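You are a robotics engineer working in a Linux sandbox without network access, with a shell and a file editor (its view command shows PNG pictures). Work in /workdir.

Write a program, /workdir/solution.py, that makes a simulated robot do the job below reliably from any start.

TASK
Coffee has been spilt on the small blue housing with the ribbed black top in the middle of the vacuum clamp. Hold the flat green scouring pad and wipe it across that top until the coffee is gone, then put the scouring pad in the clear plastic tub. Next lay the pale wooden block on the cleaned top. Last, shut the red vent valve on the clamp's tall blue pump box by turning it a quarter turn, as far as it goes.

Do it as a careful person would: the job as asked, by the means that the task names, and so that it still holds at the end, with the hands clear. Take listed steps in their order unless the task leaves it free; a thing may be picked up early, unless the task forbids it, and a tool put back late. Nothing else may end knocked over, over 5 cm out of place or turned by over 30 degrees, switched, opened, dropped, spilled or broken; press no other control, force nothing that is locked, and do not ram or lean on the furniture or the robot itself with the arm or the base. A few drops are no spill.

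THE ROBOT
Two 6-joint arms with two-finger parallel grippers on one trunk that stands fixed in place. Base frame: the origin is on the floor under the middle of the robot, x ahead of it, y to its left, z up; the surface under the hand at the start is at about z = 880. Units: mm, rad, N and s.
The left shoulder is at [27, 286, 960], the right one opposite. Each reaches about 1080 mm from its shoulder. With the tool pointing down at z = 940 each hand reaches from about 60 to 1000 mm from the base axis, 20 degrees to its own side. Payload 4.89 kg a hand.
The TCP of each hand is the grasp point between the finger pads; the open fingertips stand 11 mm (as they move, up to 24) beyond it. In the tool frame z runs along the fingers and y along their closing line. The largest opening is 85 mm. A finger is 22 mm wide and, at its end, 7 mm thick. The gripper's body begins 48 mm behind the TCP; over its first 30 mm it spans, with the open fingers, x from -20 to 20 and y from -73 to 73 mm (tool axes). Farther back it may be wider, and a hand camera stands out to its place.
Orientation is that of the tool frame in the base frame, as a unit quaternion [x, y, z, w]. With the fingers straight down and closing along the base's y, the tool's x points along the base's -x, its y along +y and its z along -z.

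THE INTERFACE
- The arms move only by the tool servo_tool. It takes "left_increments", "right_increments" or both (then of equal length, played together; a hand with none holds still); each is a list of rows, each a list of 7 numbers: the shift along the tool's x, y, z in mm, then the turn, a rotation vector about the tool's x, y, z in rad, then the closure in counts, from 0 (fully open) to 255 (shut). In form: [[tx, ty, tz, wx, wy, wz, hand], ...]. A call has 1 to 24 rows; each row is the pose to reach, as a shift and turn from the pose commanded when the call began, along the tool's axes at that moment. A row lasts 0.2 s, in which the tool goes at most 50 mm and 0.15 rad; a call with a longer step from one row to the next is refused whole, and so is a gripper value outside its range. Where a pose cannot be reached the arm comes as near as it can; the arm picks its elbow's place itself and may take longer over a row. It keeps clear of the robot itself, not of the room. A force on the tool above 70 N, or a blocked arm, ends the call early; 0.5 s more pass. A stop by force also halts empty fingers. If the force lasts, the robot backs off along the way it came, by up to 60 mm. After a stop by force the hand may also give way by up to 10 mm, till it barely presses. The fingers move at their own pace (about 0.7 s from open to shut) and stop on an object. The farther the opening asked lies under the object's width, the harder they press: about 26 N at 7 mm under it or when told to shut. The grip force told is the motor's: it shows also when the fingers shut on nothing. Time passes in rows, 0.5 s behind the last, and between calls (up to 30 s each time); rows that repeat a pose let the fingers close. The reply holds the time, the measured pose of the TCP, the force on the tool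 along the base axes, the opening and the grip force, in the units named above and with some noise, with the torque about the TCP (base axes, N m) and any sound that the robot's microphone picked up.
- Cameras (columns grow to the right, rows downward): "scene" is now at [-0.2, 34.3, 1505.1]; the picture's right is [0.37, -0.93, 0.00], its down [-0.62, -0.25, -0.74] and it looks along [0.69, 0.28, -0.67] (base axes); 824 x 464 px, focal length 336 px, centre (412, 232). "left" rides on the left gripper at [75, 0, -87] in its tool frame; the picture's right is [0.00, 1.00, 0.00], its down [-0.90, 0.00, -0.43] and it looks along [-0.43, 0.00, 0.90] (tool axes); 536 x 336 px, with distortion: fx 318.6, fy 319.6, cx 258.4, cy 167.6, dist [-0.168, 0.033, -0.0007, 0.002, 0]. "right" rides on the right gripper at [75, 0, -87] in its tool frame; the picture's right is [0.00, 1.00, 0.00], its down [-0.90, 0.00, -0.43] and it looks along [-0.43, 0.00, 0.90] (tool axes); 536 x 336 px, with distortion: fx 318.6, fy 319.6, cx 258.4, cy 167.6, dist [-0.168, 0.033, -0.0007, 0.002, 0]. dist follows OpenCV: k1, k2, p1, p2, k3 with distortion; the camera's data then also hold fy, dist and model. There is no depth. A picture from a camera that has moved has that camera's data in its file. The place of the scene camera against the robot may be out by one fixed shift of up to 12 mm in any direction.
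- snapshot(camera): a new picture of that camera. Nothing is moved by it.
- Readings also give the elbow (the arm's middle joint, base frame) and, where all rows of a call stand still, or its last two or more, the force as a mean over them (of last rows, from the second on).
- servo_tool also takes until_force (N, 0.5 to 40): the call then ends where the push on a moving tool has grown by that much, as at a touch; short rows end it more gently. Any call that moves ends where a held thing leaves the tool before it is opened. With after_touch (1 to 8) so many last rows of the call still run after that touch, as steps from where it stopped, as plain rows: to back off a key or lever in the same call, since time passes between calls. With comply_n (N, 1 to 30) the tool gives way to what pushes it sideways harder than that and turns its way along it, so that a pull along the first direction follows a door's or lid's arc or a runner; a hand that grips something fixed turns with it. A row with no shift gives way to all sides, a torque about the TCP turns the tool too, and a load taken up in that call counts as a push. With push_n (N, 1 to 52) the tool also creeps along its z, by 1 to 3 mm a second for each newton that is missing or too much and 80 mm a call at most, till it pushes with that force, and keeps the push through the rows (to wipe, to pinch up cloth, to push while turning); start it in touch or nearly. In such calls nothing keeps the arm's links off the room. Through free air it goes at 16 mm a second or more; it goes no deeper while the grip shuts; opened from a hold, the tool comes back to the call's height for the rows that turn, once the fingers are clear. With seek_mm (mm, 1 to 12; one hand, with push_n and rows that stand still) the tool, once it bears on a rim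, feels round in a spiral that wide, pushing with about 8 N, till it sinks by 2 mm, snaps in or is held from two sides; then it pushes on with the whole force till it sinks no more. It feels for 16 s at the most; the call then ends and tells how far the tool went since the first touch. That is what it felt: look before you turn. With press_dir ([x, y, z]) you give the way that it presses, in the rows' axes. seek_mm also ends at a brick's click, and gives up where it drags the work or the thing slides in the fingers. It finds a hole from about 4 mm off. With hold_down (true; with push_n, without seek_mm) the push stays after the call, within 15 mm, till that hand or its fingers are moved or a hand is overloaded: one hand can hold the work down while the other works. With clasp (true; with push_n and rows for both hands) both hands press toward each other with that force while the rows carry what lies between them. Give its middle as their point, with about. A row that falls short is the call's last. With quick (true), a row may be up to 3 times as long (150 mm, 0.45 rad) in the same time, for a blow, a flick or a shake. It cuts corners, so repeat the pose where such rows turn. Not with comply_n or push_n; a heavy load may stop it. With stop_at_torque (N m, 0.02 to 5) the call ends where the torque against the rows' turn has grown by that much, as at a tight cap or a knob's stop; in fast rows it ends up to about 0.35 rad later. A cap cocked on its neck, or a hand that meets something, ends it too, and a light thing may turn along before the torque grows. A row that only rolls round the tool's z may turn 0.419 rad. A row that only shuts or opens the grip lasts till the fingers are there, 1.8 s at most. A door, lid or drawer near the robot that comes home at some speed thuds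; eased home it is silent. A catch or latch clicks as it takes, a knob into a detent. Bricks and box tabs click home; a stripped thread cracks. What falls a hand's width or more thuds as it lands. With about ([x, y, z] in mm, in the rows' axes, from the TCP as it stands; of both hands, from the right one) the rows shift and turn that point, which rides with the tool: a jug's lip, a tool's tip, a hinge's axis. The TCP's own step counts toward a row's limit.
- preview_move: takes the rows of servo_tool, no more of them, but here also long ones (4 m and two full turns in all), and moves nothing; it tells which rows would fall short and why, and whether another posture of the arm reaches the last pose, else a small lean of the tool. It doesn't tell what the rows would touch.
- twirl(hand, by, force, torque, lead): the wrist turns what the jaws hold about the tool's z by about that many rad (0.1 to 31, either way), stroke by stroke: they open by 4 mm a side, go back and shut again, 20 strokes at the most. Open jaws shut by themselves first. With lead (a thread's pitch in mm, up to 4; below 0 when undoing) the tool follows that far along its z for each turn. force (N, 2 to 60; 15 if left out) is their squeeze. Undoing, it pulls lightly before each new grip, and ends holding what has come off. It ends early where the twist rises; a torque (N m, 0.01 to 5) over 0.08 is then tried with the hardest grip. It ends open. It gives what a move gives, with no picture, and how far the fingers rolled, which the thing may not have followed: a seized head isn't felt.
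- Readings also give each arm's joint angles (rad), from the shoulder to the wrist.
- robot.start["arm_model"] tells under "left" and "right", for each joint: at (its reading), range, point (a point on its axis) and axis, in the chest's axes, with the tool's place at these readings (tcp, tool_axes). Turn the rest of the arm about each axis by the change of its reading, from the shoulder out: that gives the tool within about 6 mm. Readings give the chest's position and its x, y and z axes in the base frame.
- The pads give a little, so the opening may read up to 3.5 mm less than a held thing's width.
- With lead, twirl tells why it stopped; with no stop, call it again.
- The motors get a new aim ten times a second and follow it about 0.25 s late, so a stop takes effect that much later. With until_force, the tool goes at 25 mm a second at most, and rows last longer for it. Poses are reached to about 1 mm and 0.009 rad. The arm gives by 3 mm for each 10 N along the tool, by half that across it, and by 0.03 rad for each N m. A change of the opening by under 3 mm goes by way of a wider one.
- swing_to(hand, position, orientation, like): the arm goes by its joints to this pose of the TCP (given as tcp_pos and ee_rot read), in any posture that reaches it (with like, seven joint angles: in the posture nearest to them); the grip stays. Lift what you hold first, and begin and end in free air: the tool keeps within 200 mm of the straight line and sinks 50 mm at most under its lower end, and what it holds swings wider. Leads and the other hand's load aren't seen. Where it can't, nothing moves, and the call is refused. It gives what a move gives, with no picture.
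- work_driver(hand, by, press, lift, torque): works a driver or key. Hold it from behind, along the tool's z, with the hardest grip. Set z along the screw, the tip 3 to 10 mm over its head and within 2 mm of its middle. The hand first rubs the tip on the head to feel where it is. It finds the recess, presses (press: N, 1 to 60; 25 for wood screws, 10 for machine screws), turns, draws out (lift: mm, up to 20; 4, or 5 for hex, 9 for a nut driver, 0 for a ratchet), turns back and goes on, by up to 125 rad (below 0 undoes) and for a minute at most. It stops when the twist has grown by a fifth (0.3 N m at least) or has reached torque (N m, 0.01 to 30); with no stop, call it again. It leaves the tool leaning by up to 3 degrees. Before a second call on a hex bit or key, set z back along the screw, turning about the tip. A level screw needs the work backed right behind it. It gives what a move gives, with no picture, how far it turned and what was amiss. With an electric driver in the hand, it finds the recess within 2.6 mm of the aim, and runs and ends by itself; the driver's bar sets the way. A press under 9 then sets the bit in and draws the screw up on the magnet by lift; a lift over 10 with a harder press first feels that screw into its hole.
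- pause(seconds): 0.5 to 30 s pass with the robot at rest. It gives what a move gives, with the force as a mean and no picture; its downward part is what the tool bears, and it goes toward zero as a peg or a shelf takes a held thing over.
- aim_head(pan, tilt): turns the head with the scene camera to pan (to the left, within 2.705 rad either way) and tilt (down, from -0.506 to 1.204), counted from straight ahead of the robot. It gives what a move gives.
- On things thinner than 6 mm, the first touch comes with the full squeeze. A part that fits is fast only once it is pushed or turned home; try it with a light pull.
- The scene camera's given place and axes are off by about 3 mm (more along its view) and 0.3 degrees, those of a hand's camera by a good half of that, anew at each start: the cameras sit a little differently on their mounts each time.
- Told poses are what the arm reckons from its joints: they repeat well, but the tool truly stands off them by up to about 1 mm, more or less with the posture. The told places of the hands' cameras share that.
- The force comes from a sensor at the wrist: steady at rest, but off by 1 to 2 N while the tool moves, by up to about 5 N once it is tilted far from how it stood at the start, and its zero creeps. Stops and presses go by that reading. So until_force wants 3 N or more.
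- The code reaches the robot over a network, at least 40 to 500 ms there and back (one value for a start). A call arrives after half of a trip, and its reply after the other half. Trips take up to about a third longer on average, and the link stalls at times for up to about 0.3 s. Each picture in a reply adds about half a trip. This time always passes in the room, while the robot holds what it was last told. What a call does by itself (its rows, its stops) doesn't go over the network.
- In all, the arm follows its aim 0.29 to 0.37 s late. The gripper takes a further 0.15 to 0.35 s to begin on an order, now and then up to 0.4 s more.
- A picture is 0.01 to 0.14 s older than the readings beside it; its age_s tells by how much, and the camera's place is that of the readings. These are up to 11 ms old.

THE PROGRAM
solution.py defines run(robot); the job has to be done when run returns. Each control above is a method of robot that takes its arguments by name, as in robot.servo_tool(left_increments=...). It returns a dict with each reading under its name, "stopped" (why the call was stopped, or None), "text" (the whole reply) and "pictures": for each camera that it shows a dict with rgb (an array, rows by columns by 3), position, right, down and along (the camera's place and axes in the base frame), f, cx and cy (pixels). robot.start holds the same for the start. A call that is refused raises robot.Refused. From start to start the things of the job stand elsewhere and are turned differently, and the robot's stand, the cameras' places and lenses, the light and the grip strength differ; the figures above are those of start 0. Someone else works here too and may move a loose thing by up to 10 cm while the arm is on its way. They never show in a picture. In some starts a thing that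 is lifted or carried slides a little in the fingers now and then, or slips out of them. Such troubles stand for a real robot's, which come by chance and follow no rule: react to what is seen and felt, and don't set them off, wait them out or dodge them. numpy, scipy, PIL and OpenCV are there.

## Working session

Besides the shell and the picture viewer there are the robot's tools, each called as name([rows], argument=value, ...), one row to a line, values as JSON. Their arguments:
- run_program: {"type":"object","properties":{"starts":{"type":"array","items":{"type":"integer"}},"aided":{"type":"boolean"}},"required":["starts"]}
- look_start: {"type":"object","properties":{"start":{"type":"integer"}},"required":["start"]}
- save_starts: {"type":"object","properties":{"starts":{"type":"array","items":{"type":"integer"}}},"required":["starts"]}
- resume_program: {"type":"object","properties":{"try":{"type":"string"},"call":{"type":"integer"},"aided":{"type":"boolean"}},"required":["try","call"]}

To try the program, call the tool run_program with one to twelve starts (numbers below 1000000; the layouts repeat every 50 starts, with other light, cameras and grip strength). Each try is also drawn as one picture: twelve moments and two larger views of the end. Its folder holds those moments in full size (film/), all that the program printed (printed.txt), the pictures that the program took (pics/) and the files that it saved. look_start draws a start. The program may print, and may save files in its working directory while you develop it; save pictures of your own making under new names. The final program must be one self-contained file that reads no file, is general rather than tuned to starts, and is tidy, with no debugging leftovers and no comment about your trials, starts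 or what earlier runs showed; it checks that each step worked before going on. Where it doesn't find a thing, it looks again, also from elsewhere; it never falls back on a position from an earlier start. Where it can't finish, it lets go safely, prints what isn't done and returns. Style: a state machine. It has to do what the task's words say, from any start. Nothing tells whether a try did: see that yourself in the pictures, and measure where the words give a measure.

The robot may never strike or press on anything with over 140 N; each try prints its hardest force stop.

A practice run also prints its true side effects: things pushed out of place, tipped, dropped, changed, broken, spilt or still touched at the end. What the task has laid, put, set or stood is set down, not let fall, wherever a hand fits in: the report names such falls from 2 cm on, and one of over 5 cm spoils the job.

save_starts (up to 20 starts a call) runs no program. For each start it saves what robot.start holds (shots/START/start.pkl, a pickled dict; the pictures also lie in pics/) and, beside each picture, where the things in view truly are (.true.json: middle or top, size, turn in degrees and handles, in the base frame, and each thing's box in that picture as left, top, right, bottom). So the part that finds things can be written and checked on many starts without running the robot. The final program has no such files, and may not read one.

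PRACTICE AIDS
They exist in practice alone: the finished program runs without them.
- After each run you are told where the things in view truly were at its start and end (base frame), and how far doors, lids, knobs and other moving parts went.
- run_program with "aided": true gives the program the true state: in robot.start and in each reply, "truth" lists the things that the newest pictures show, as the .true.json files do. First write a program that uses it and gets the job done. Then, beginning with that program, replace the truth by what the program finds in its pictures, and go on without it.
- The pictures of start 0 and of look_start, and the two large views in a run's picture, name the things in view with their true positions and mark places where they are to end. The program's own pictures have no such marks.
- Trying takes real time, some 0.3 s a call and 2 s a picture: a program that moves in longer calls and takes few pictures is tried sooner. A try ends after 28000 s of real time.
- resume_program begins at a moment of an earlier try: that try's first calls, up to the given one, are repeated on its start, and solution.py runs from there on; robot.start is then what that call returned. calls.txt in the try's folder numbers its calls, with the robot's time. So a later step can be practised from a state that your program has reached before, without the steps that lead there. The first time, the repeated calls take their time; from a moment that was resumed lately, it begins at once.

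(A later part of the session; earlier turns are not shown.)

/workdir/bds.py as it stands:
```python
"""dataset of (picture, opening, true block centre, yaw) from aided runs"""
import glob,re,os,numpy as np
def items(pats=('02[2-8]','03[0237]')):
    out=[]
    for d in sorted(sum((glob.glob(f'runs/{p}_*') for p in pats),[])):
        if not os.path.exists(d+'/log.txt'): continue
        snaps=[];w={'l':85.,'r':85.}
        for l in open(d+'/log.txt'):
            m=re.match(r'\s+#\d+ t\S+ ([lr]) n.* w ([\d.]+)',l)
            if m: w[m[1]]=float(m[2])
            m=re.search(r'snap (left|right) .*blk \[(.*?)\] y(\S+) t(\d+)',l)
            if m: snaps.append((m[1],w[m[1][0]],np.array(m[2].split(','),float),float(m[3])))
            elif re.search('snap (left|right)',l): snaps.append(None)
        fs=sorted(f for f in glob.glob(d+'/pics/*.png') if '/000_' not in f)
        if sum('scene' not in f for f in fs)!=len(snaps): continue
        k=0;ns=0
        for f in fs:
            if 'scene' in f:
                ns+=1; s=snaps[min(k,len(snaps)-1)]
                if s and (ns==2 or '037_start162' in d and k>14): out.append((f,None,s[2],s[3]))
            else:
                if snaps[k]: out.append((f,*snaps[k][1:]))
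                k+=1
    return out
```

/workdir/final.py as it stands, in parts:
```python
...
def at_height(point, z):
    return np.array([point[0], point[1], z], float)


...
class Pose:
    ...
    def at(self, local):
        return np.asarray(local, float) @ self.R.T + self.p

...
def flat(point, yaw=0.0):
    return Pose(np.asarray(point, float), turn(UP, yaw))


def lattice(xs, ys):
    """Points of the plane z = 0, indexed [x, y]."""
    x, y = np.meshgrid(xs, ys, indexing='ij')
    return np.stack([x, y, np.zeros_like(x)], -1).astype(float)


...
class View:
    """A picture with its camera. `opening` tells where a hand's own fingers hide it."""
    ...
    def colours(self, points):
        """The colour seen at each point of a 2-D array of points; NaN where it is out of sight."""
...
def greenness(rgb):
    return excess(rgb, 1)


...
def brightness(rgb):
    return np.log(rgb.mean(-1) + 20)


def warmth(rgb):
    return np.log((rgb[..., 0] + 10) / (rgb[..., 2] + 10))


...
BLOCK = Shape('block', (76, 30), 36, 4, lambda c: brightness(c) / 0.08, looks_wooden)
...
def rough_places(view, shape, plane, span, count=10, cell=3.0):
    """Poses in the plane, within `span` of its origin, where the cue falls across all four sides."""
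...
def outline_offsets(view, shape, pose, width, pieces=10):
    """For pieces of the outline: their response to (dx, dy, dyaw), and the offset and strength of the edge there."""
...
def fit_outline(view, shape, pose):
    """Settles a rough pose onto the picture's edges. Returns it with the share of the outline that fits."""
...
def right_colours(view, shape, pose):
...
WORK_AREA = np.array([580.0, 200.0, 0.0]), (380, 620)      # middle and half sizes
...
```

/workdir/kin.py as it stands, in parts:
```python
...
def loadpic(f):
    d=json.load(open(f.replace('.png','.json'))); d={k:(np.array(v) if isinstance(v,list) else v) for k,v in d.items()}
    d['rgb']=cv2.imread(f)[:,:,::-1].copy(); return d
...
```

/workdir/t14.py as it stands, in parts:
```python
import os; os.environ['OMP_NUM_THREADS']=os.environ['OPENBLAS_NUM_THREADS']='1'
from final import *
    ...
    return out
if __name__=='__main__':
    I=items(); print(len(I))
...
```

```bash
cd /workdir && head -c 29000 src/e_job.py
```

```text
# ---------------------------------------------------------------- the job

WORK_AREA = np.array([580.0, 200.0, 0.0]), (380, 620)      # middle and half sizes
PARKED = {'left': np.array([500.0, 330.0, 1290.0]), 'right': np.array([380.0, -520.0, 1280.0])}
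LOOKOUTS = ((450, 100), (650, 150), (450, 400), (500, 620), (650, -150), (450, -200))
VALVE_FROM_POD = np.array([265.0, -50.0, 96.0])
VALVE_SHUT = np.radians(45)     # where the label SHUT stands, from the clamp's long axis
PUSH_RISE = 2.5                 # fingers that rise a little as they push can't wedge the pad
WIPE_SLANT = np.radians(35)
WIPE_FORCE = 3.5
LOOSE = PAD.height + 3.0        # an opening in which the pad can slide

MOST_RUNS = {'find_pad': 60, 'slide_pad': 30, 'nudge_pad': 20, 'find_block': 16}     # of other states: 10
MOST_SETBACKS = 3               # of one state in a row

WIPED, STOWED, LAID, SHUT = ('wiping the coffee off', 'putting the pad in the tub',
                             'laying the block on the top', 'shutting the vent valve')


class Job:
    """Each state is a method that returns the next state, or raises Setback."""

    def __init__(self, robot):
        self.cell = Cell(robot)
        self.left, self.right = Arm(self.cell, 'left'), Arm(self.cell, 'right')
        self.to_do = [WIPED, STOWED, LAID, SHUT]
        self.seen = {}              # where each shape was seen last
        self.bench = None
        self.held = None            # the pad's Edge in the left tool's frame
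        self.stain = np.inf         # the brown area after the last wipe
        self.carrier = None         # the arm with the block
        self.block_in_hand = None
        self.barred_yaws = []       # pushes that could not be begun
        self.barred_ys = []         # places on the bench's edge where the pad could not be taken
        self.nudged_at, self.pressed_at = [], []
        self.doubted = []           # places where a thing was not recognised from close by
        self.sightings = []         # new places of the tub and the block that were looked into

    # Finding things

    def park(self, arm):
        if np.linalg.norm(arm.pose.p - PARKED[arm.name]) > 20:
            arm.travel(Pose(PARKED[arm.name], fingers_down(0.0)))

    def spot(self, view, shape):
        """Searches all of the work area that the view shows."""
        middle, span = WORK_AREA
        if shape is PAD:
            patch = green_patch(view, at_height(middle, PAD.top), span, 3.0)
            return None if patch is None else flat(patch.mean(0))
        if shape is POD:
            return locate(view, POD, flat(at_height(middle, POD.top)), span, 0.5, lambda pose: amid_blue_parts(view, pose))
        return self.measure(view, shape, middle, span, least=0.6)

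    def measure(self, view, shape, near, span=(190, 190), least=0.65):
        if shape is PAD:
            patch = green_patch(view, near, span, 0.8)
            pad = None if patch is None else loose_pad(view, patch)
            if pad and self.flat_on_bench(pad):
                return fit_outline(view, PAD, flat(at_height(pad.p, PAD.top), pad.yaw))[0]
            return pad
        if shape is BLOCK and self.cell.clamp:
            places = (locate(view, lying, flat(at_height(near, z + lying.height)), span, least,
                             accept=lambda pose: abs(ground(pose.p, self.cell.clamp[:2]) - z) < 11)
                      for lying, z in product((BLOCK, BLOCK_ON_EDGE), (BENCH_Z, PLATE_Z, POD.top)))
            return next(filter(None, places), None)
        return locate(view, shape, flat(at_height(near, shape.top)), span, least)

    def flat_on_bench(self, pad):
        return (pad.R[2, 2] > np.cos(0.15) and pad.p[2] < PAD.top + 12
                and clearance(pad.p, pad.yaw, PAD.half, self.cell.clamp) > -4)

    def head_picture(self):
        return View(self.cell.call('snapshot', camera='scene')['pictures']['scene'])

    def head_view(self, pan):
        for arm in (self.right, self.left):
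            if arm.load is None:
                self.park(arm)
        self.cell.call('aim_head', pan=pan, tilt=0.95)
        return self.head_picture()

    def guesses(self, shape, lookouts):
        """Where it was last, then where the head sees it, then where the hands see it from high up."""
        yield self.seen.get(shape)
        yield self.spot(self.head_view(0.3), shape)
        for x, y in lookouts:
            point = np.array([x, y, BENCH_Z])
            yield self.spot(self.arm_for(point).look_down(point, 400), shape)

    def find(self, shape, arm=None, lookouts=LOOKOUTS):
        """Measures a thing from straight above."""
        for guess in self.guesses(shape, lookouts):
            for _ in range(3):
                if guess is None:
                    break
                view = (arm or self.arm_for(guess.p)).look_down(guess.p)
                pose = self.measure(view, shape, guess.p)
                if pose and np.linalg.norm(pose.p - guess.p) < 40:
                    self.seen[shape] = pose
                    return pose
                guess = pose or self.spot(view, shape)
        raise Setback(f'the {shape.name} is nowhere to be seen')

    def seems_gone(self, arm, shape):
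        """A check from close by, where the hand hides much. It gives way to a second look from above."""
        pose = self.seen[shape]
        if is_among(pose.p, self.doubted, 8) or still_at(arm.picture(), shape, pose):
            return False
        self.doubted.append(pose.p)
        return True

    def neighbours_moved(self):
        """Whether the head sees the tub or the block at a new place."""
        view = self.head_picture()
        for shape in (TUB, BLOCK):
            now = locate(view, shape, self.seen[shape], least=0.8)
            if now and not is_among(now.p, [self.seen[shape].p] + self.sightings, 28):
                self.sightings.append(now.p)
                return True
        return False

    def arm_for(self, point):
        """The left arm, unless the point is far from it and nearer to the right one. The other is put aside."""
        left, right = (np.linalg.norm(arm.base - point) for arm in (self.left, self.right))
        arm, other = (self.left, self.right) if left < max(right, 700) else (self.right, self.left)
        self.park(other)
        return arm

    def obstacles(self, *shapes):
        return self.cell.clamp + [Box(self.seen[shape], shape.half) for shape in shapes]

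    def survey(self):
        view = self.head_view(0.2)
        self.seen = {shape: self.spot(view, shape) for shape in (POD, PAD, TUB, BLOCK)}
        pod = self.right.calibrate(POD, self.find(POD, self.right, LOOKOUTS[::-1]))
        self.cell.place_clamp(flat(pod.p, wrap(pod.yaw, np.pi / 2)))
        return self.map_bench

    def map_bench(self):
        self.park(self.right)
        self.seen[TUB] = self.left.calibrate(TUB, self.find(TUB, self.left))
        clamp_front = self.cell.pod.p[0] - 208
        view = self.left.look_down(np.array([clamp_front + 50, 150, BENCH_Z]), 280, np.radians([-90, 90]))
        edge_x = bench_edge(view, clamp_front - 60, clamp_front + 5)
        if edge_x is None:
            raise Setback("the bench's edge is not to be seen")
        self.bench = Box(flat([edge_x + 500, 0, BENCH_Z]), (500, 1500))
        self.find(BLOCK)
        return self.find_pad

    def find_neighbours(self):
        """Measures the tub and the block again, as far as the pad doesn't hide them."""
        for shape in (BLOCK, TUB):
            with suppress(Setback):
                self.find(shape, lookouts=())
        return self.find_pad

    # Taking the pad

    def scoops(self):
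        pad = self.seen[PAD]
        if any(abs(pad.p[1] - y) < 15 for y in self.barred_ys):
            return []
        return scoop_options(self.left, pad, [self.bench] + self.obstacles(TUB, BLOCK), 4.0)

    def find_pad(self):
        pad = self.find(PAD)
        if WIPED not in self.to_do and Box(self.seen[TUB], TUB.foot).beside(pad.p) < 0:
            if lies_in(pad, self.seen[TUB]):
                return self.check_tub
            if not is_among(pad.p, self.pressed_at, 8):
                return self.settle_pad
        if self.scoops():
            return self.take_pad
        return self.slide_pad if self.flat_on_bench(pad) else self.nudge_pad

    def slide_pad(self):
        arm, pad, boxes = self.left, self.seen[PAD], self.obstacles(TUB, BLOCK)
        push = plan_push(arm, pad, self.bench, boxes, self.barred_yaws, self.barred_ys)
        if push is None:
            block_in_way = plan_push(arm, pad, self.bench, self.obstacles(TUB), self.barred_yaws, self.barred_ys)
            return self.find_block if block_in_way else self.nudge_pad
        edge, length = push
        self.barred_yaws.append(edge.frame.yaw)
        self.park(self.right)
        stand_off = float(np.clip(finger_room(pad.p, edge, boxes) / 2, 4, 9))
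        plans = [[beside, touching, touching.shifted(length * edge.frame.R[:, 0] + PUSH_RISE * UP)]
                 for beside, touching in zip(push_poses(edge, stand_off), push_poses(edge, -1))]
        beside, touching, end = plans[arm.choose(plans)]
        arm.travel(beside, opening=push_opening(edge))
        if arm.feel_to(beside) and pad_lies_at(arm.picture(), pad):
            raise Setback('the fingers met something beside the pad')
        self.barred_yaws.clear()
        for done in [*np.arange(length - 45, 35, -110)[::-1], length]:
            if self.neighbours_moved():
                return self.leave_pad(edge.frame.R[:, 0], self.find_neighbours)
            if not pad_lies_at(arm.picture(), self.seen[PAD]):
                break
            blocked = arm.feel_to(touching.shifted((end.p - touching.p) * done / length), force=15)
            self.seen[PAD] = pad.shifted(at_height(arm.pose.p - touching.p, 0))
            if blocked:
                break
        return self.leave_pad(edge.frame.R[:, 0], self.find_pad)

    def leave_pad(self, way, next_state):
        self.left.shift(-4 * way)
        return next_state

    def nudge_pad(self):
        pad = self.seen[PAD]
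        arm = self.arm_for(pad.p)
        nudges = [nudge for nudge in plan_nudges(pad, self.bench, self.cell.clamp[0], self.obstacles(TUB, BLOCK))
                  if not is_among(nudge[2].p, self.nudged_at, 12)]
        if not nudges:
            raise Setback('the fingers have no room beside the pad')
        plans = [[start, start.shifted(shift)] for _, _, start, shift in nudges]
        _, opening, start, shift = nudges[arm.choose(plans, [nudge[0] / 5 for nudge in nudges])]
        self.nudged_at.append(start.p)
        self.barred_yaws.clear()
        arm.travel(start, opening=opening)
        if arm.feel_to(start) and arm.pose.p[2] > start.p[2] + 4:
            raise Setback('the fingers met something beside the pad')
        arm.feel_to(start.shifted(shift + PUSH_RISE * UP), force=12)
        self.seen[PAD] = pad.shifted(at_height(arm.pose.p - start.p, 0))
        arm.shift(-4 * unit(shift))
        return self.find_neighbours

    def take_pad(self):
        arm, pad, options = self.left, self.seen[PAD], self.scoops()
        if WIPED in self.to_do:
            self.watch_top()
        else:
            self.park(self.right)
        self.barred_ys.append(pad.p[1])
        _, edge, offset = options[arm.choose([edge.scoop_entry(offset) for _, edge, offset in options])]
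        before, under = edge.scoop_entry(offset)
        arm.travel(before, opening=SCOOP_OPENING)
        moved = not pad_lies_at(arm.picture(), pad)
        if not moved and (arm.feel_to(before, force=6) or arm.feel_to(under, force=6)):
            raise Setback("the fingers met something at the pad's edge")
        self.barred_ys.pop()
        if moved:
            return self.find_pad
        arm.move(*(edge.scoop_pose(offset, raised, SCOOP_OPENING) for raised in np.linspace(0, edge.lift, 10)))
        openings = np.linspace(SCOOP_OPENING, LOOSE, 6)
        arm.play([edge.scoop_pose(offset, edge.lift, opening) for opening in openings], openings)
        self.bite_fully(Edge(edge.hinged(edge.lift), edge.depth, edge.width))
        arm.shift([15, 0, 40], step=15)
        return self.wipe if WIPED in self.to_do else self.stow_pad

    def bite_fully(self, edge):
        """Slides the loose fingers up the pad, whose far edge is resting on something, and shuts them."""
        arm = self.left
        along = arm.pose.R[:, 2]
        bite = fingertip(0) - arm.pose.local(edge.near_edge(0))[2]
        arm.load = None
        arm.feel_to(arm.pose.shifted(along * (FULL_BITE - bite)), force=8)
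        arm.set_jaws(0)
        if not arm.grips(2.5, PAD.height + 3):
            raise Dropped('the fingers missed the pad')
        self.hold_pad(edge)

    @property
    def bite(self):
        return fingertip(0) - self.held.near_edge(0)[2]

    def hold_pad(self, edge):
        self.held = Edge(self.left.pose.inverse() @ edge.frame, edge.depth, edge.width)
        self.held.frame.p[1] = PAD.height / 2
        self.left.load = self.held.frame.at(box_corners((edge.depth, edge.width), PAD.height))

    # Wiping

    def wipe_pose(self, lane, along, above):
        """The left hand holding the pad's far edge across the ribs at this place of the top."""
        R = turn(UP, -np.pi / 2) @ turn(np.eye(3)[1], WIPE_SLANT)
        pad = Pose(np.array([lane, along, above]) + R @ [-self.held.depth, 0, PAD.height], R)
        return self.cell.pod @ pad @ self.held.frame.inverse()

    def watch_top(self):
        """Brings the right camera to a slanted view of the top, free of glare."""
        R = turn(np.eye(3)[0], 0.35) @ fingers_down(np.pi / 2)
        station = self.cell.pod @ Pose(np.array([0.0, -170.0, 230.0]), R)
        if np.linalg.norm(self.right.pose.p - station.p) > 10:
            self.right.travel(station, opening=85.0)

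    def inspect(self):
        """A picture of the top. It also tells how the pad sits in the left hand."""
        self.watch_top()
        view, tool = self.right.picture(), self.left.pose
        pad = locate(view, PAD, tool @ self.held.frame, (60, 60), least=0.5)
        if pad:
            self.hold_pad(max(edges_of(pad), key=lambda edge: edge.frame.R[:, 0] @ tool.R[:, 2]))
        return view

    def wipe(self):
        self.left.travel(self.wipe_pose(0, 85, 45))
        self.inspect()
        if self.bite < FULL_BITE - 15:
            return self.regrip_pad
        self.stroke(0, (62, -5), step=3)        # slowly inward: the puddle is soaked up, not pushed over the rim
        self.stroke(0, (-62, 5), step=3)
        spread = max(74 - self.held.width, 6)
        for (farthest, step), lane in product(((-52, 7), (-66, 11)), (-spread, spread)):
            self.stroke(lane, (62, farthest, 62), step)
        return self.check_top

    def stroke(self, lane, stops, step):
        """Presses the pad's edge on the top at the first stop and draws it along the ribs through the others."""
        arm = self.left
        zero = self.touch_top(lane, stops[0])
        start = arm.pose
        arm.move(*(start.shifted((stop - stops[0]) * self.cell.pod.R[:, 1]) for stop in stops[1:]), step=step,
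                 push_n=max(WIPE_FORCE + zero, 1.0), press_dir=(-UP @ start.R).tolist())
        arm.shift(18 * UP)

    def touch_top(self, lane, along):
        """Sets the pad's far edge on the top. Returns what the sensor read upward with the pad in the air."""
        self.left.move(self.wipe_pose(lane, along, 14))
        zero = float(self.left.reading('wrist_force')[2])
        if not self.left.feel_to(self.wipe_pose(lane, along, -14), force=3, step=3):
            raise Setback('the pad did not meet the top')
        return zero

    def regrip_pad(self):
        arm = self.left
        self.touch_top(0, -self.held.depth * 0.8)
        edge = Edge(arm.pose @ self.held.frame, self.held.depth, self.held.width)
        arm.load = None
        arm.set_jaws(LOOSE)
        self.bite_fully(edge)
        arm.shift(30 * UP)
        return self.wipe

    def check_top(self):
        self.left.move(self.wipe_pose(0, 85, 45))
        before, self.stain = self.stain, coffee_area(self.inspect(), self.cell.pod)
        if self.stain > 150 or 15 < self.stain < 0.7 * before:      # a speck that wiping doesn't shrink is no coffee
            return self.wipe
        self.to_do.remove(WIPED)
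        return self.stow_pad

    # Putting the pad away

    def stow_pad(self):
        arm, held, tub = self.left, self.held, self.seen[TUB]
        ways = ways_into(tub, held)
        _, rest, slant, (above, before, goal) = ways[arm.choose([way[-1] for way in ways], [way[0] for way in ways])]
        arm.travel(above)
        if self.seems_gone(arm, TUB):
            return self.find_tub
        caught = arm.feel_to(before, force=4)
        if self.neighbours_moved():
            return self.find_tub
        for force in (3, 5):        # an early touch may be only the tub's wall
            if not caught and arm.pose.p[2] > goal.p[2] + 10:
                arm.feel_to(goal.shifted(10 * goal.R[:, 2]), force=force, step=2.6)
        if arm.pose.p[2] > before.p[2] - 2:
            raise Setback("the pad caught on the tub's wall")
        self.hold_pad(replace(held, frame=goal @ held.frame))
        self.seen[PAD] = tub
        self.let_pad_down(rest, slant)
        return self.check_tub

    def let_pad_down(self, rest, slant, opening=40.0):
        """Lifts the upper finger, then lowers the pad's edge on the other one while drawing that out."""
        arm, start = self.left, self.left.pose
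        _, normal, along = start.R.T
        arm.load = None
        openings = np.linspace(PAD.height, opening, 5)
        poses = [start.shifted(normal * (w - PAD.height) / 2 + along * (fingertip(0) - fingertip(w))) for w in openings]
        arm.play(poses, openings)
        let_go = np.radians(4 if rest.is_end else 19)
        course = [(slant, self.bite), *np.linspace((slant, min(self.bite, SCOOP_BITE)), (let_go, 2), 7)]
        way = [poses[-1].shifted(rest.near_edge(raised) - rest.near_edge(slant) - along * (self.bite - bite))
               for raised, bite in course]
        arm.move(*way, way[-1].shifted(-25 * along), step=7)
        arm.shift(-20 * along + 30 * UP)

    def find_tub(self):
        self.find(TUB, self.left)
        return self.stow_pad

    def settle_pad(self):
        """Presses lightly on the pad, which has stuck on its way into the tub."""
        arm, tub, pad = self.left, self.seen[TUB], self.seen[PAD]
        self.pressed_at.append(pad.p)
        uphill = pad.p - 30 * at_height(pad.R[:, 2], 0)
        spot = tub.at(at_height(np.clip(tub.local(uphill)[:2], [-45, -25], [45, 25]), fingertip(0) - 8))
        goals = [Pose(spot, fingers_down(tub.yaw + quarters * np.pi / 2)) for quarters in range(4)]
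        goal = goals[arm.choose([[goal.shifted(100 * UP), goal] for goal in goals])]
        arm.travel(goal.shifted(100 * UP), opening=0.0)
        arm.feel_to(goal, force=3, step=3)
        arm.shift(80 * UP, step=20)
        return self.find_neighbours

    def check_tub(self):
        if not lies_in(self.find(PAD), self.seen[TUB]):
            raise Setback('the pad is not in the tub')
        self.to_do.remove(STOWED)
        return self.find_block

    # The block

    def find_block(self):
        block = self.find(BLOCK)
        on_edge = block.p[2] - ground(block.p, self.cell.clamp[:2]) > (BLOCK.height + BLOCK_ON_EDGE.height) / 2
        return self.tip_block if on_edge else self.take_block

    def tip_block(self, opening=50.0):
        """Rolls the block, which stands on a narrow side, back onto a broad one."""
        block = self.seen[BLOCK]
        arm = self.arm_for(block.p)
        plans, costs = [], []
        for side, flip in product((-np.pi / 2, np.pi / 2), (0, np.pi)):
            frame = block.spun(side)
            plans.append([frame @ Pose(np.array([x, 0, z + fingertip(opening)]), fingers_down(flip))
                          for x, z in ((-37, -12), (-29, -12), (-9, -2), (18, 0))])
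            needed = np.vstack([plans[-1][0].at(hand_points(opening)), frame.at([[80, y, -50] for y in (-76, 0, 76)])])
            costs.append(-min(room(needed, self.obstacles(TUB)).min(), 30) / 5)
        beside, *roll = plans[arm.choose(plans, costs)]
        arm.travel(beside, opening=opening)
        if arm.feel_to(beside):
            raise Setback('the fingers met something beside the block')
        arm.move(*roll, step=4, until_force=12)
        return self.find_block

    def take_block(self, opening=75.0):
        block = self.seen[BLOCK]
        arm = self.carrier = self.arm_for(block.p)
        grips, costs = [], []
        for yaw, lean, shift, depth in product((0, np.pi), (0, -0.3, 0.3), (0, -20, 20, -45, 45), (10, 4)):
            grips.append(block @ Pose(np.array([shift, 0, -depth]), fingers_down(yaw, lean)))
            space = room(grips[-1].at(hand_points(opening)), self.obstacles(TUB)).min()
            costs.append(abs(shift) / 30 - depth / 30 + abs(lean) + max(4 - space, 0) / 3)
        grip = grips[arm.choose([[grip.shifted(80 * UP), grip] for grip in grips], costs)]
        arm.travel(grip, opening=opening)
        arm.feel_to(grip.shifted(50 * UP))
        if self.seems_gone(arm, BLOCK):
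            return self.find_block
        if arm.feel_to(grip) and arm.pose.p[2] > block.p[2] + 2:
            raise Setback('the fingers came down on something at the block')
        arm.set_jaws(0)
        if not arm.grips(2 * BLOCK.half[1] - 6, 2 * BLOCK.half[1] + 4):
            raise Setback('the fingers missed the block')
        self.block_in_hand = arm.pose.inverse() @ block
        arm.load = self.block_in_hand.at(box_corners(BLOCK.half, BLOCK.height))
        return self.set_block_aside if STOWED in self.to_do else self.lay_block

    def set_block_aside(self):
        self.set_down(self.carrier, self.obstacles(TUB, BLOCK, PAD))
        self.seen[BLOCK], self.carrier = flat(at_height(self.carrier.pose.p, BLOCK.top)), None
        self.find(BLOCK)
        return self.find_pad

    def set_down(self, arm, boxes):
        """Sets what the hand holds down on the emptiest part of the bench beside the clamp."""
        spots = self.cell.pod.at(lattice(np.arange(-50, 301, 25), np.arange(220, 341, 20)).reshape(-1, 3))
        spot = spots[clearance(spots, 0.0, (0, 0), boxes).argmax()]
        corners = arm.pose.at(arm.load)
        foot = arm.pose.inverse() @ flat(at_height(corners.mean(0), corners[:, 2].min()))
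        goals = [flat(at_height(spot, BENCH_Z), yaw) @ foot.inverse() for yaw in np.radians(np.arange(0, 360, 30))]
        goal = goals[arm.choose([[goal] for goal in goals])]
        arm.travel(goal)
        arm.feel_to(goal.shifted(-10 * UP), step=3)
        arm.let_go()

    def lay_block(self):
        arm, place = self.carrier, self.cell.pod.shifted(BLOCK.height * UP)
        yaws = np.radians(np.arange(0, 360, 30))
        goals = [place.spun(yaw) @ self.block_in_hand.inverse() for yaw in yaws]
        aside = place.R[:, 1] * (190 if place.local(arm.pose.p)[1] > 190 else 0)        # round the pump box
        plans = [[goal.shifted(aside + 45 * UP), goal.shifted(45 * UP), goal] for goal in goals]
        beside, _, goal = plans[arm.choose(plans, np.abs(wrap(yaws, np.pi)))]
        arm.travel(beside)
        arm.travel(goal)
        if not (arm.feel_to(goal.shifted(12 * UP), force=6) or arm.feel_to(goal.shifted(-15 * UP), force=6, step=1.5)):
            raise Setback('the block did not meet the top')
        arm.let_go()
        arm.shift(55 * UP, step=20)
        self.seen[BLOCK] = place
        return self.check_block

    def check_block(self):
        offset = self.find(BLOCK).p - self.cell.pod.at(BLOCK.height * UP)
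        if np.hypot(*offset[:2]) > 20 or abs(offset[2]) > 10:
            raise Setback('the block does not lie on the middle of the top')
        self.to_do.remove(LAID)
        return self.turn_valve

    # The valve

    def find_valve(self):
        guess = self.cell.pod.at(VALVE_FROM_POD)
        for yaws in ((-150, -120, -90, -60, -30), (30, 60, 90, 120, 150)):
            valve = locate_valve(self.right.look_down(guess, 180, np.radians(yaws)), guess)
            if valve:
                shut = self.cell.pod.yaw + VALVE_SHUT
                to_turn = wrap(shut - valve.yaw - np.pi / 4, np.pi) + np.pi / 4
                return flat(valve.p, shut - to_turn), to_turn
        raise Setback('the valve is not to be seen')

    def turn_valve(self):
        arm = self.right
        self.park(self.left)
        valve, to_turn = self.find_valve()
        grip = Pose(valve.p + 23 * UP, fingers_down(valve.yaw))
        arm.travel(grip, opening=30.0)
        if arm.feel_to(grip, step=4) and arm.pose.p[2] > grip.p[2] + 5:
            raise Setback('the fingers came down on the valve')
        arm.set_jaws(0)
        if not arm.grips(5, 16):
            raise Setback('the fingers missed the valve')
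        near_stop, past_stop = (Pose(arm.pose.p, fingers_down(valve.yaw + to_turn + more)) for more in (-0.3, 0.3))
        at_stop = (arm.move(near_stop, turn_step=0.08, stop_at_torque=0.4)
                   or arm.move(past_stop, turn_step=0.026, stop_at_torque=0.25))
        arm.set_jaws(35)
        arm.shift(45 * UP, step=20)
        if not at_stop:
            raise Setback("the valve's stop was not felt")
        return self.check_valve

    def check_valve(self):
        if abs(self.find_valve()[1]) > np.radians(7):
            return self.turn_valve
        self.to_do.remove(SHUT)
        return self.clear_hands

    def clear_hands(self):
        self.park(self.right)
        self.park(self.left)
        return None

    # Setbacks

    def back_off(self):
        """Frees both hands from whatever they may touch."""
        for arm in (self.left, self.right):
            with suppress(Setback):
                if arm.load is None and arm.grips(2, 85):
                    arm.let_go()
                lift = self.cell.lift_for_travel(arm.pose.at(arm.points))
                if lift > 1:
                    away = arm.pose.shifted(-at_height(arm.pose.R[:, 2], 0) * (45 if arm.load is None else 0))
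                    arm.move(away, away.shifted(lift * UP), step=15)

    def note_drop(self):
        shape, arm = (BLOCK, self.carrier) if self.carrier else (PAD, self.left)
        self.seen[shape] = flat(at_height(arm.pose.p, shape.top))

    def give_up(self):
        for arm in (self.left, self.right):
            if arm.load is not None:
                with suppress(Setback):
                    self.set_down(arm, self.obstacles(TUB, BLOCK))
                arm.load = None
        self.back_off()
        with suppress(Setback):
            self.clear_hands()

    def resume(self):
        """The state that takes the job up again after a setback."""
        if self.cell.pod is None:
            return self.survey
        if self.bench is None or None in (self.seen[TUB], self.seen[BLOCK]):
            return self.map_bench
        if self.carrier and self.carrier.load is not None:
            return self.set_block_aside if STOWED in self.to_do else self.lay_block
        self.carrier, has_pad = None, self.left.load is not None
        next_states = {WIPED: self.wipe if has_pad else self.find_neighbours,
                       STOWED: self.find_tub if has_pad else self.find_neighbours,
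                       LAID: self.find_block, SHUT: self.turn_valve}
        return next_states[self.to_do[0]] if self.to_do else self.clear_hands

    def run(self):
        state, runs, setbacks = self.survey, Counter(), Counter()
        while state:
            name = state.__name__
            runs[name] += 1
            if runs[name] > MOST_RUNS.get(name, 10) or setbacks[name] > MOST_SETBACKS:
                self.give_up()
                break
            try:
                state = state()
                setbacks[name] = 0
            except Setback as setback:
                print(f'{name}: {setback}')
                if isinstance(setback, Dropped):
                    self.note_drop()
                else:
                    setbacks[name] += 1
                self.back_off()
                state = self.resume()
        print('Not done: ' + ', '.join(self.to_do) if self.to_do else 'The job is done.')


def run(robot):
    Job(robot).run()
```

```bash
cd /workdir && tail -c +29001 src/e_job.py
```

```text
(no output)
```

```bash
cd /workdir && cat > t15.py <<'EOF'
import pickle,numpy as np,collections
R=pickle.load(open('blk.pkl','rb'))
print(len(R))
def pc(a,q=(0,1,5,25,50,75,95,99,100)): return np.round(np.nanpercentile(a,q),2).tolist() if len(a) else None
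for scene in (False,True):
    S=[r for r in R if r['scene']==scene]
    # best true per picture
    T={}
    for r in S:
        if r['err']<12 and not r['edge']:
            if r['f'] not in T or r['share']>T[r['f']]['share']: T[r['f']]=r
    T=list(T.values())
    F=[r for r in S if r['err']>40 and r['ok'] and r['share']>=0.6]
    print('scene',scene,'true',len(T),'false ok',len(F), 'pics',len({r['f'] for r in S}),'pics with false',len({r['f'] for r in F}))
    for k in ('share','rng','warm','dwarm','s50','s25'):
        print(' ',k,'T',pc([r[k] for r in T]),'\n      F',pc([r[k] for r in F]))
    print('  true not ok',sum(not r['ok'] for r in T), 'with share>.6', sum(not r['ok'] and r['share']>.6 for r in T))
    if not scene:
        C=[r for r in T if r['off']<90 and r['h']<300]
        print('  centred',len(C))
        for k in ('share','rng','warm','dwarm','s50','s25'): print('   ',k,pc([r[k] for r in C]))
    for r in T:
        if not r['ok'] and r['share']>.7: print('   ',r['f'],{k:round(float(r[k]),2) for k in ('share','rng','warm','dwarm','off','h')})
EOF
python3 t15.py | head -120
```

```text
8654
scene False true 359 false ok 209 pics 1377 pics with false 172
  share T [0.57, 0.66, 0.78, 0.98, 1.0, 1.0, 1.0, 1.0, 1.0] 
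      F [0.6, 0.6, 0.6, 0.61, 0.64, 0.67, 0.73, 0.78, 0.8]
  rng T [0.04, 0.07, 0.09, 0.12, 0.14, 0.18, 0.62, 0.73, 1.27] 
      F [0.08, 0.08, 0.09, 0.15, 0.19, 0.27, 0.41, 0.43, 0.44]
  warm T [0.09, 0.17, 0.19, 0.26, 0.31, 0.37, 0.43, 0.48, 0.55] 
      F [0.05, 0.05, 0.09, 0.24, 0.28, 0.33, 0.4, 0.43, 0.45]
  dwarm T [-0.15, -0.05, -0.03, -0.02, -0.0, 0.04, 0.33, 0.35, 0.36] 
      F [-0.17, -0.11, -0.05, -0.01, 0.02, 0.17, 0.33, 0.38, 0.4]
  s50 T [1.59, 2.2, 3.83, 5.79, 7.19, 9.47, 16.66, 18.04, 18.57] 
      F [0.43, 0.49, 0.65, 1.0, 1.49, 3.37, 7.48, 9.23, 10.45]
  s25 T [0.43, 1.16, 2.27, 4.22, 5.2, 6.03, 7.24, 8.28, 10.52] 
      F [0.07, 0.1, 0.18, 0.29, 0.38, 0.6, 1.14, 2.04, 3.76]
  true not ok 28 with share>.6 26
  centred 301
    share [0.57, 0.75, 0.9, 1.0, 1.0, 1.0, 1.0, 1.0, 1.0]
    rng [0.04, 0.07, 0.09, 0.12, 0.14, 0.17, 0.25, 0.35, 1.27]
    warm [0.09, 0.17, 0.2, 0.26, 0.31, 0.36, 0.42, 0.48, 0.55]
    dwarm [-0.07, -0.05, -0.03, -0.01, -0.0, 0.04, 0.33, 0.35, 0.36]
    s50 [1.87, 3.68, 4.2, 5.88, 7.21, 10.89, 16.9, 18.08, 18.57]
    s25 [0.43, 2.58, 3.1, 4.4, 5.24, 5.96, 7.16, 8.16, 10.52]
    runs/033_start128/pics/027_left.png {'share': 0.88, 'rng': 0.12, 'warm': 0.39, 'dwarm': -0.02, 'off': 173.82, 'h': 244.8}
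    runs/037_start162/pics/152_right.png {'share': 1.0, 'rng': 0.53, 'warm': 0.43, 'dwarm': 0.04, 'off': 94.74, 'h': 280.1}
    runs/037_start162/pics/242_left.png {'share': 1.0, 'rng': 0.72, 'warm': 0.42, 'dwarm': 0.02, 'off': 244.05, 'h': 362.9}
    runs/037_start162/pics/250_right.png {'share': 0.97, 'rng': 0.58, 'warm': 0.44, 'dwarm': 0.04, 'off': 172.75, 'h': 264.8}
    runs/037_start162/pics/326_left.png {'share': 0.88, 'rng': 0.72, 'warm': 0.43, 'dwarm': 0.06, 'off': 152.64, 'h': 239.7}
    runs/037_start162/pics/329_left.png {'share': 0.95, 'rng': 0.72, 'warm': 0.42, 'dwarm': 0.01, 'off': 244.71, 'h': 363.2}
    runs/037_start162/pics/332_left.png {'share': 1.0, 'rng': 0.7, 'warm': 0.43, 'dwarm': 0.04, 'off': 143.04, 'h': 249.7}
    runs/037_start162/pics/367_left.png {'share': 0.75, 'rng': 0.68, 'warm': 0.46, 'dwarm': 0.1, 'off': 173.92, 'h': 249.3}
    runs/037_start162/pics/373_left.png {'share': 0.84, 'rng': 0.73, 'warm': 0.42, 'dwarm': 0.06, 'off': 150.45, 'h': 237.8}
    runs/037_start162/pics/376_left.png {'share': 1.0, 'rng': 0.72, 'warm': 0.42, 'dwarm': 0.02, 'off': 245.12, 'h': 363.0}
    runs/037_start162/pics/379_left.png {'share': 0.97, 'rng': 0.66, 'warm': 0.43, 'dwarm': 0.04, 'off': 138.78, 'h': 239.5}
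    runs/037_start162/pics/443_left.png {'share': 0.92, 'rng': 0.66, 'warm': 0.43, 'dwarm': 0.05, 'off': 96.36, 'h': 239.5}
    runs/037_start162/pics/451_right.png {'share': 0.88, 'rng': 0.62, 'warm': 0.44, 'dwarm': 0.06, 'off': 160.34, 'h': 240.5}
    runs/037_start162/pics/462_right.png {'share': 0.75, 'rng': 0.61, 'warm': 0.43, 'dwarm': 0.02, 'off': 137.68, 'h': 240.9}
    runs/037_start162/pics/467_left.png {'share': 0.95, 'rng': 0.74, 'warm': 0.42, 'dwarm': 0.01, 'off': 244.35, 'h': 363.6}
    runs/037_start162/pics/470_left.png {'share': 0.94, 'rng': 0.66, 'warm': 0.43, 'dwarm': 0.04, 'off': 138.81, 'h': 240.0}
    runs/037_start162/pics/505_left.png {'share': 0.78, 'rng': 0.69, 'warm': 0.45, 'dwarm': 0.09, 'off': 158.64, 'h': 239.8}
    runs/037_start162/pics/524_left.png {'share': 0.81, 'rng': 0.68, 'warm': 0.46, 'dwarm': 0.11, 'off': 173.35, 'h': 250.2}
    runs/037_start162/pics/530_left.png {'share': 0.88, 'rng': 0.73, 'warm': 0.42, 'dwarm': 0.06, 'off': 151.26, 'h': 238.7}
    runs/037_start162/pics/533_left.png {'share': 1.0, 'rng': 0.73, 'warm': 0.42, 'dwarm': 0.02, 'off': 243.55, 'h': 362.8}
    runs/037_start162/pics/536_left.png {'share': 0.97, 'rng': 0.64, 'warm': 0.43, 'dwarm': 0.04, 'off': 138.23, 'h': 239.4}
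    runs/037_start162/pics/588_left.png {'share': 0.97, 'rng': 0.69, 'warm': 0.42, 'dwarm': 0.01, 'off': 244.43, 'h': 363.0}
scene True true 55 false ok 40 pics 90 pics with false 32
  share T [0.7, 0.78, 0.92, 0.98, 1.0, 1.0, 1.0, 1.0, 1.0] 
      F [0.6, 0.6, 0.6, 0.63, 0.69, 0.73, 0.78, 0.83, 0.85]
  rng T [0.07, 0.07, 0.09, 0.1, 0.12, 0.29, 0.63, 0.88, 1.17] 
      F [0.08, 0.09, 0.11, 0.17, 0.24, 0.32, 0.44, 0.45, 0.45]
  warm T [0.17, 0.18, 0.19, 0.25, 0.3, 0.4, 0.49, 0.49, 0.49] 
      F [0.05, 0.05, 0.05, 0.19, 0.25, 0.31, 0.4, 0.45, 0.46]
  dwarm T [-0.15, -0.12, -0.09, -0.06, -0.04, -0.01, 0.06, 0.23, 0.24] 
      F [-0.1, -0.09, -0.08, -0.04, 0.0, 0.05, 0.37, 0.4, 0.4]
  s50 T [3.19, 3.48, 3.91, 5.66, 7.35, 9.48, 11.71, 13.62, 15.06] 
      F [1.44, 1.46, 1.57, 2.02, 2.67, 4.27, 8.65, 11.16, 12.03]
  s25 T [0.91, 1.38, 1.8, 2.62, 4.21, 5.87, 9.26, 11.49, 12.54] 
      F [0.31, 0.31, 0.4, 0.7, 1.03, 1.53, 1.91, 2.25, 2.38]
  true not ok 12 with share>.6 12
    runs/037_start162/pics/156_scene.png {'share': 0.97, 'rng': 0.63, 'warm': 0.49, 'dwarm': 0.0, 'off': 854.37, 'h': 570.5}
    runs/037_start162/pics/203_scene.png {'share': 1.0, 'rng': 0.63, 'warm': 0.49, 'dwarm': 0.0, 'off': 854.35, 'h': 570.5}
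    runs/037_start162/pics/223_scene.png {'share': 1.0, 'rng': 0.64, 'warm': 0.49, 'dwarm': 0.0, 'off': 854.36, 'h': 570.5}
    runs/037_start162/pics/287_scene.png {'share': 1.0, 'rng': 0.63, 'warm': 0.49, 'dwarm': 0.0, 'off': 854.38, 'h': 570.5}
    runs/037_start162/pics/317_scene.png {'share': 1.0, 'rng': 0.63, 'warm': 0.49, 'dwarm': 0.0, 'off': 854.31, 'h': 570.5}
    runs/037_start162/pics/364_scene.png {'share': 1.0, 'rng': 0.63, 'warm': 0.49, 'dwarm': 0.0, 'off': 854.29, 'h': 570.5}
    runs/037_start162/pics/418_scene.png {'share': 1.0, 'rng': 0.63, 'warm': 0.49, 'dwarm': 0.0, 'off': 854.36, 'h': 570.5}
    runs/037_start162/pics/437_scene.png {'share': 1.0, 'rng': 0.63, 'warm': 0.48, 'dwarm': 0.0, 'off': 854.42, 'h': 570.5}
    runs/037_start162/pics/502_scene.png {'share': 0.97, 'rng': 0.63, 'warm': 0.49, 'dwarm': 0.0, 'off': 854.33, 'h': 570.5}
    runs/037_start162/pics/521_scene.png {'share': 1.0, 'rng': 0.63, 'warm': 0.48, 'dwarm': 0.0, 'off': 854.4, 'h': 570.5}
    runs/037_start162/pics/582_scene.png {'share': 1.0, 'rng': 0.63, 'warm': 0.48, 'dwarm': 0.0, 'off': 854.3, 'h': 570.5}
```

```bash
cd /workdir && python3 -c "
from PIL import Image
fs=['152_right','332_left','443_left','156_scene']
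im=Image.new('RGB',(1360,800))
for k,f in enumerate(fs):
    a=Image.open(f'runs/037_start162/pics/{f}.png'); im.paste(a,((k%2)*536,(k//2)*336))
im.save('pics/m.png')"
```

```text
(no output)
```

View /workdir/pics/m.png

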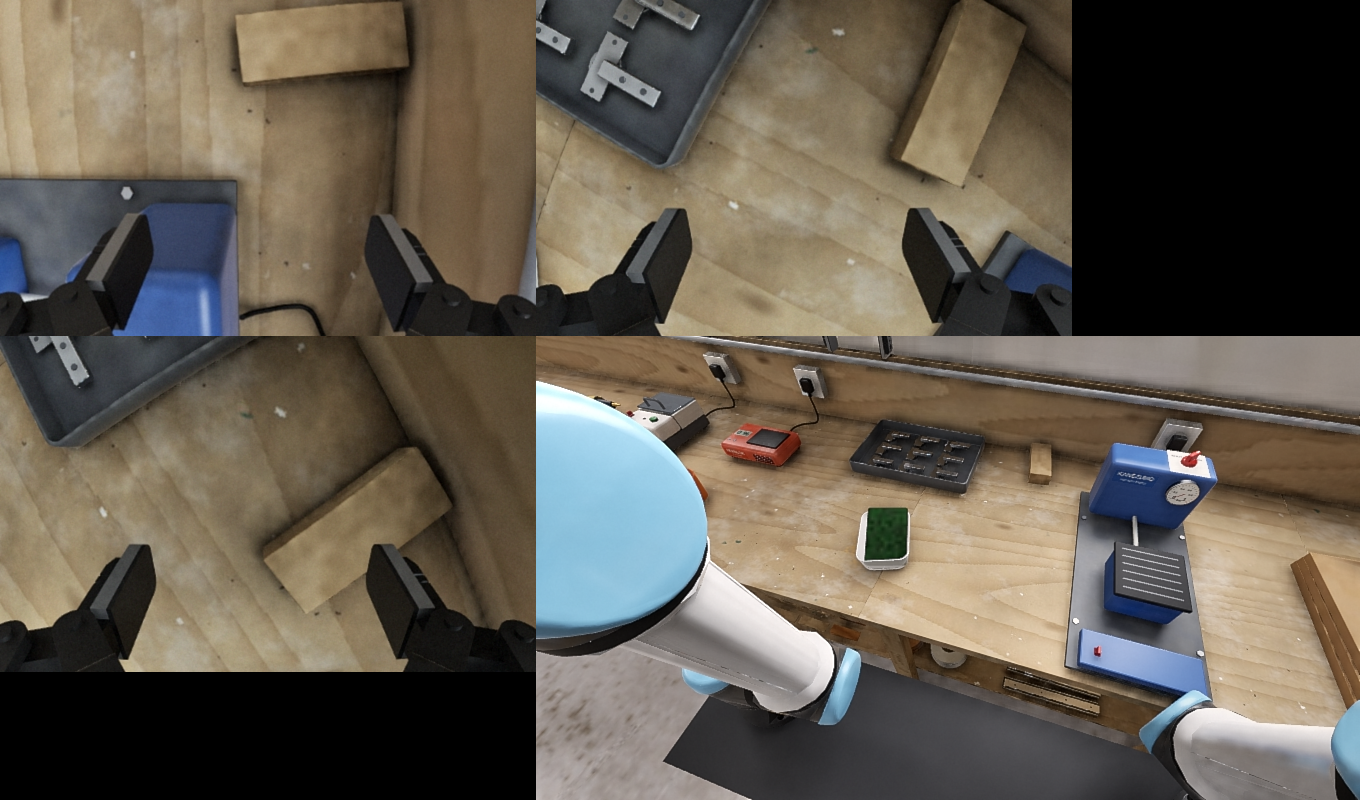

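```bash
cd /workdir && nproc && cat > t16.py <<'EOF'
import os; os.environ['OMP_NUM_THREADS']=os.environ['OPENBLAS_NUM_THREADS']='1'
import sys
from final import *
from kin import loadpic
from bds import items
import pickle,multiprocessing as mp
cv2.setNumThreads(1)
SC=float(sys.argv[1])
def lw(inside, around):
    dark, light = np.percentile(brightness(inside), [4, 96])
    return (light - dark < 0.9 and np.median(greenness(inside)) < 0.06
            and np.median(warmth(inside)) > max(0.05, np.median(warmth(around)) - 0.18))
B=replace(BLOCK,cue=lambda c: brightness(c)/SC,plausible=lw); E=replace(B, half=(76, 18), height=60)
def one(it):
    f,op,c,yaw=it; v=View(loadpic(f),op); out=[]
    if op is None: mid,span=WORK_AREA
    else:
        if v.axes[2][2]>-0.97: return []
        mid,span=v.origin,(330,330)
    for shape in (B,E):
        z=(880 if c[2]<950 or shape is not B else 965)+shape.height
        for p in rough_places(v,shape,flat(at_height(mid,z)),span):
            pose,share=fit_outline(v,shape,p)
            if share<0.45: continue
            grid = lattice(np.arange(-shape.half[0] - 30, shape.half[0] + 31, 4), np.arange(-shape.half[1] - 30, shape.half[1] + 31, 4))
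            col = v.colours(pose.at(grid)); b=(np.abs(grid[..., :2]) - shape.half).max(-1); seen=np.isfinite(col[...,0])
            ins,ar=col[seen&(b<-6)],col[seen&(b>10)]
            if len(ins)<20 or len(ar)<20: continue
            g=grid[seen&(b<-6)]; A=np.column_stack([g[:,:2],np.ones(len(g))]); br=brightness(ins); res=br-A@np.linalg.lstsq(A,br,rcond=None)[0]
            st=outline_offsets(v,shape,pose,3.0)[2]
            out.append(dict(f=f,scene=op is None,edge=shape is not B,err=np.hypot(*(pose.p-c)[:2]),share=share,ok=right_colours(v,shape,pose),
                rng=np.diff(np.percentile(br,[4,96]))[0],res=np.diff(np.percentile(res,[4,96]))[0],wr=np.diff(np.percentile(warmth(ins),[4,96]))[0],warm=np.median(warmth(ins)),dwarm=np.median(warmth(ins))-np.median(warmth(ar)),
                s50=np.nanmedian(st),s25=np.nanpercentile(st,25),off=np.hypot(*(pose.p-v.origin)[:2]),h=v.origin[2]-z,p=pose.p,yaw=pose.yaw))
    return out
if __name__=='__main__':
    I=items(); print(len(I))
    with mp.Pool() as P: R=sum(P.map(one,I,8),[])
    pickle.dump(R,open(f'blk{sys.argv[1]}.pkl','wb'))
EOF
cat > t15.py <<'EOF'
import pickle,numpy as np,collections,sys
R=pickle.load(open(sys.argv[1],'rb'))
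def pc(a,q=(0,1,5,25,50,75,95,99,100)): return np.round(np.nanpercentile(a,q),2).tolist() if len(a) else None
for scene in (False,True):
    S=[r for r in R if r['scene']==scene]
    T={}
    for r in S:
        if r['err']<12 and not r['edge']:
            if r['f'] not in T or r['share']>T[r['f']]['share']: T[r['f']]=r
    T=list(T.values())
    F=[r for r in S if r['err']>40 and r['ok'] and r['share']>=0.6]
    print('scene',scene,'true',len(T),'false ok',len(F),'pics with false',len({r['f'] for r in F}))
    for k in ('share','err','rng','res','wr'):
        print(' ',k,'T',pc([r[k] for r in T]),'\n      F',pc([r[k] for r in F]))
    print('  true not ok',sum(not r['ok'] for r in T), 'with share>.6', sum(not r['ok'] and r['share']>.6 for r in T))
    for lim in (0.3,0.35,0.4,0.45): print('  res<',lim,'T',sum(r['res']<lim for r in T),'F',pc([r['share'] for r in F if r['res']<lim]),sum(r['res']<lim for r in F))
EOF
time python3 t16.py 0.3; python3 t15.py blk0.3.pkl
```

```text
2
2194
scene False true 395 false ok 125 pics with false 107
  share T [0.47, 0.5, 0.59, 0.93, 1.0, 1.0, 1.0, 1.0, 1.0] 
      F [0.6, 0.6, 0.6, 0.61, 0.62, 0.63, 0.65, 0.68, 0.7]
  err T [0.24, 0.33, 0.54, 1.13, 1.89, 2.63, 4.47, 6.95, 10.52] 
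      F [40.51, 41.22, 63.19, 205.1, 310.55, 469.76, 545.59, 639.08, 832.78]
  rng T [0.04, 0.07, 0.09, 0.12, 0.14, 0.18, 0.68, 0.73, 1.19] 
      F [0.1, 0.1, 0.11, 0.14, 0.17, 0.22, 0.69, 0.84, 0.86]
  res T [0.05, 0.07, 0.09, 0.11, 0.13, 0.14, 0.24, 0.3, 0.73] 
      F [0.07, 0.07, 0.09, 0.12, 0.16, 0.21, 0.57, 0.85, 0.93]
  wr T [0.06, 0.07, 0.08, 0.1, 0.11, 0.12, 0.19, 0.22, 0.48] 
      F [0.03, 0.04, 0.07, 0.1, 0.12, 0.15, 0.37, 0.97, 1.2]
  true not ok 39 with share>.6 14
  res< 0.3 T 391 F [0.6, 0.6, 0.6, 0.61, 0.62, 0.63, 0.65, 0.67, 0.7] 105
  res< 0.35 T 393 F [0.6, 0.6, 0.6, 0.61, 0.62, 0.63, 0.64, 0.67, 0.7] 107
  res< 0.4 T 394 F [0.6, 0.6, 0.6, 0.61, 0.62, 0.63, 0.65, 0.68, 0.7] 112
  res< 0.45 T 394 F [0.6, 0.6, 0.6, 0.61, 0.62, 0.63, 0.65, 0.68, 0.7] 114
scene True true 55 false ok 28 pics with false 23
  share T [0.66, 0.7, 0.9, 0.96, 1.0, 1.0, 1.0, 1.0, 1.0] 
      F [0.61, 0.61, 0.61, 0.64, 0.66, 0.69, 0.78, 0.79, 0.79]
  err T [1.62, 2.26, 2.93, 4.3, 7.16, 8.76, 10.64, 11.31, 11.78] 
      F [40.47, 41.19, 43.3, 244.25, 293.01, 310.48, 520.51, 579.25, 597.89]
  rng T [0.07, 0.07, 0.09, 0.1, 0.12, 0.28, 0.63, 0.88, 1.16] 
      F [0.12, 0.12, 0.14, 0.23, 0.37, 0.86, 0.89, 0.89, 0.89]
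  res T [0.06, 0.06, 0.08, 0.09, 0.11, 0.13, 0.19, 0.56, 0.98] 
      F [0.1, 0.1, 0.11, 0.18, 0.27, 0.61, 0.85, 0.89, 0.89]
  wr T [0.06, 0.06, 0.07, 0.08, 0.1, 0.16, 0.19, 0.23, 0.28] 
      F [0.08, 0.09, 0.11, 0.16, 0.28, 0.36, 0.39, 0.49, 0.53]
  true not ok 1 with share>.6 1
  res< 0.3 T 54 F [0.61, 0.61, 0.61, 0.63, 0.68, 0.74, 0.79, 0.79, 0.79] 15
  res< 0.35 T 54 F [0.61, 0.61, 0.61, 0.64, 0.68, 0.73, 0.79, 0.79, 0.79] 17
  res< 0.4 T 54 F [0.61, 0.61, 0.61, 0.64, 0.68, 0.73, 0.79, 0.79, 0.79] 17
  res< 0.45 T 54 F [0.61, 0.61, 0.61, 0.64, 0.68, 0.73, 0.79, 0.79, 0.79] 17
real	2m46.024s
user	5m18.472s
sys	0m2.078s
```

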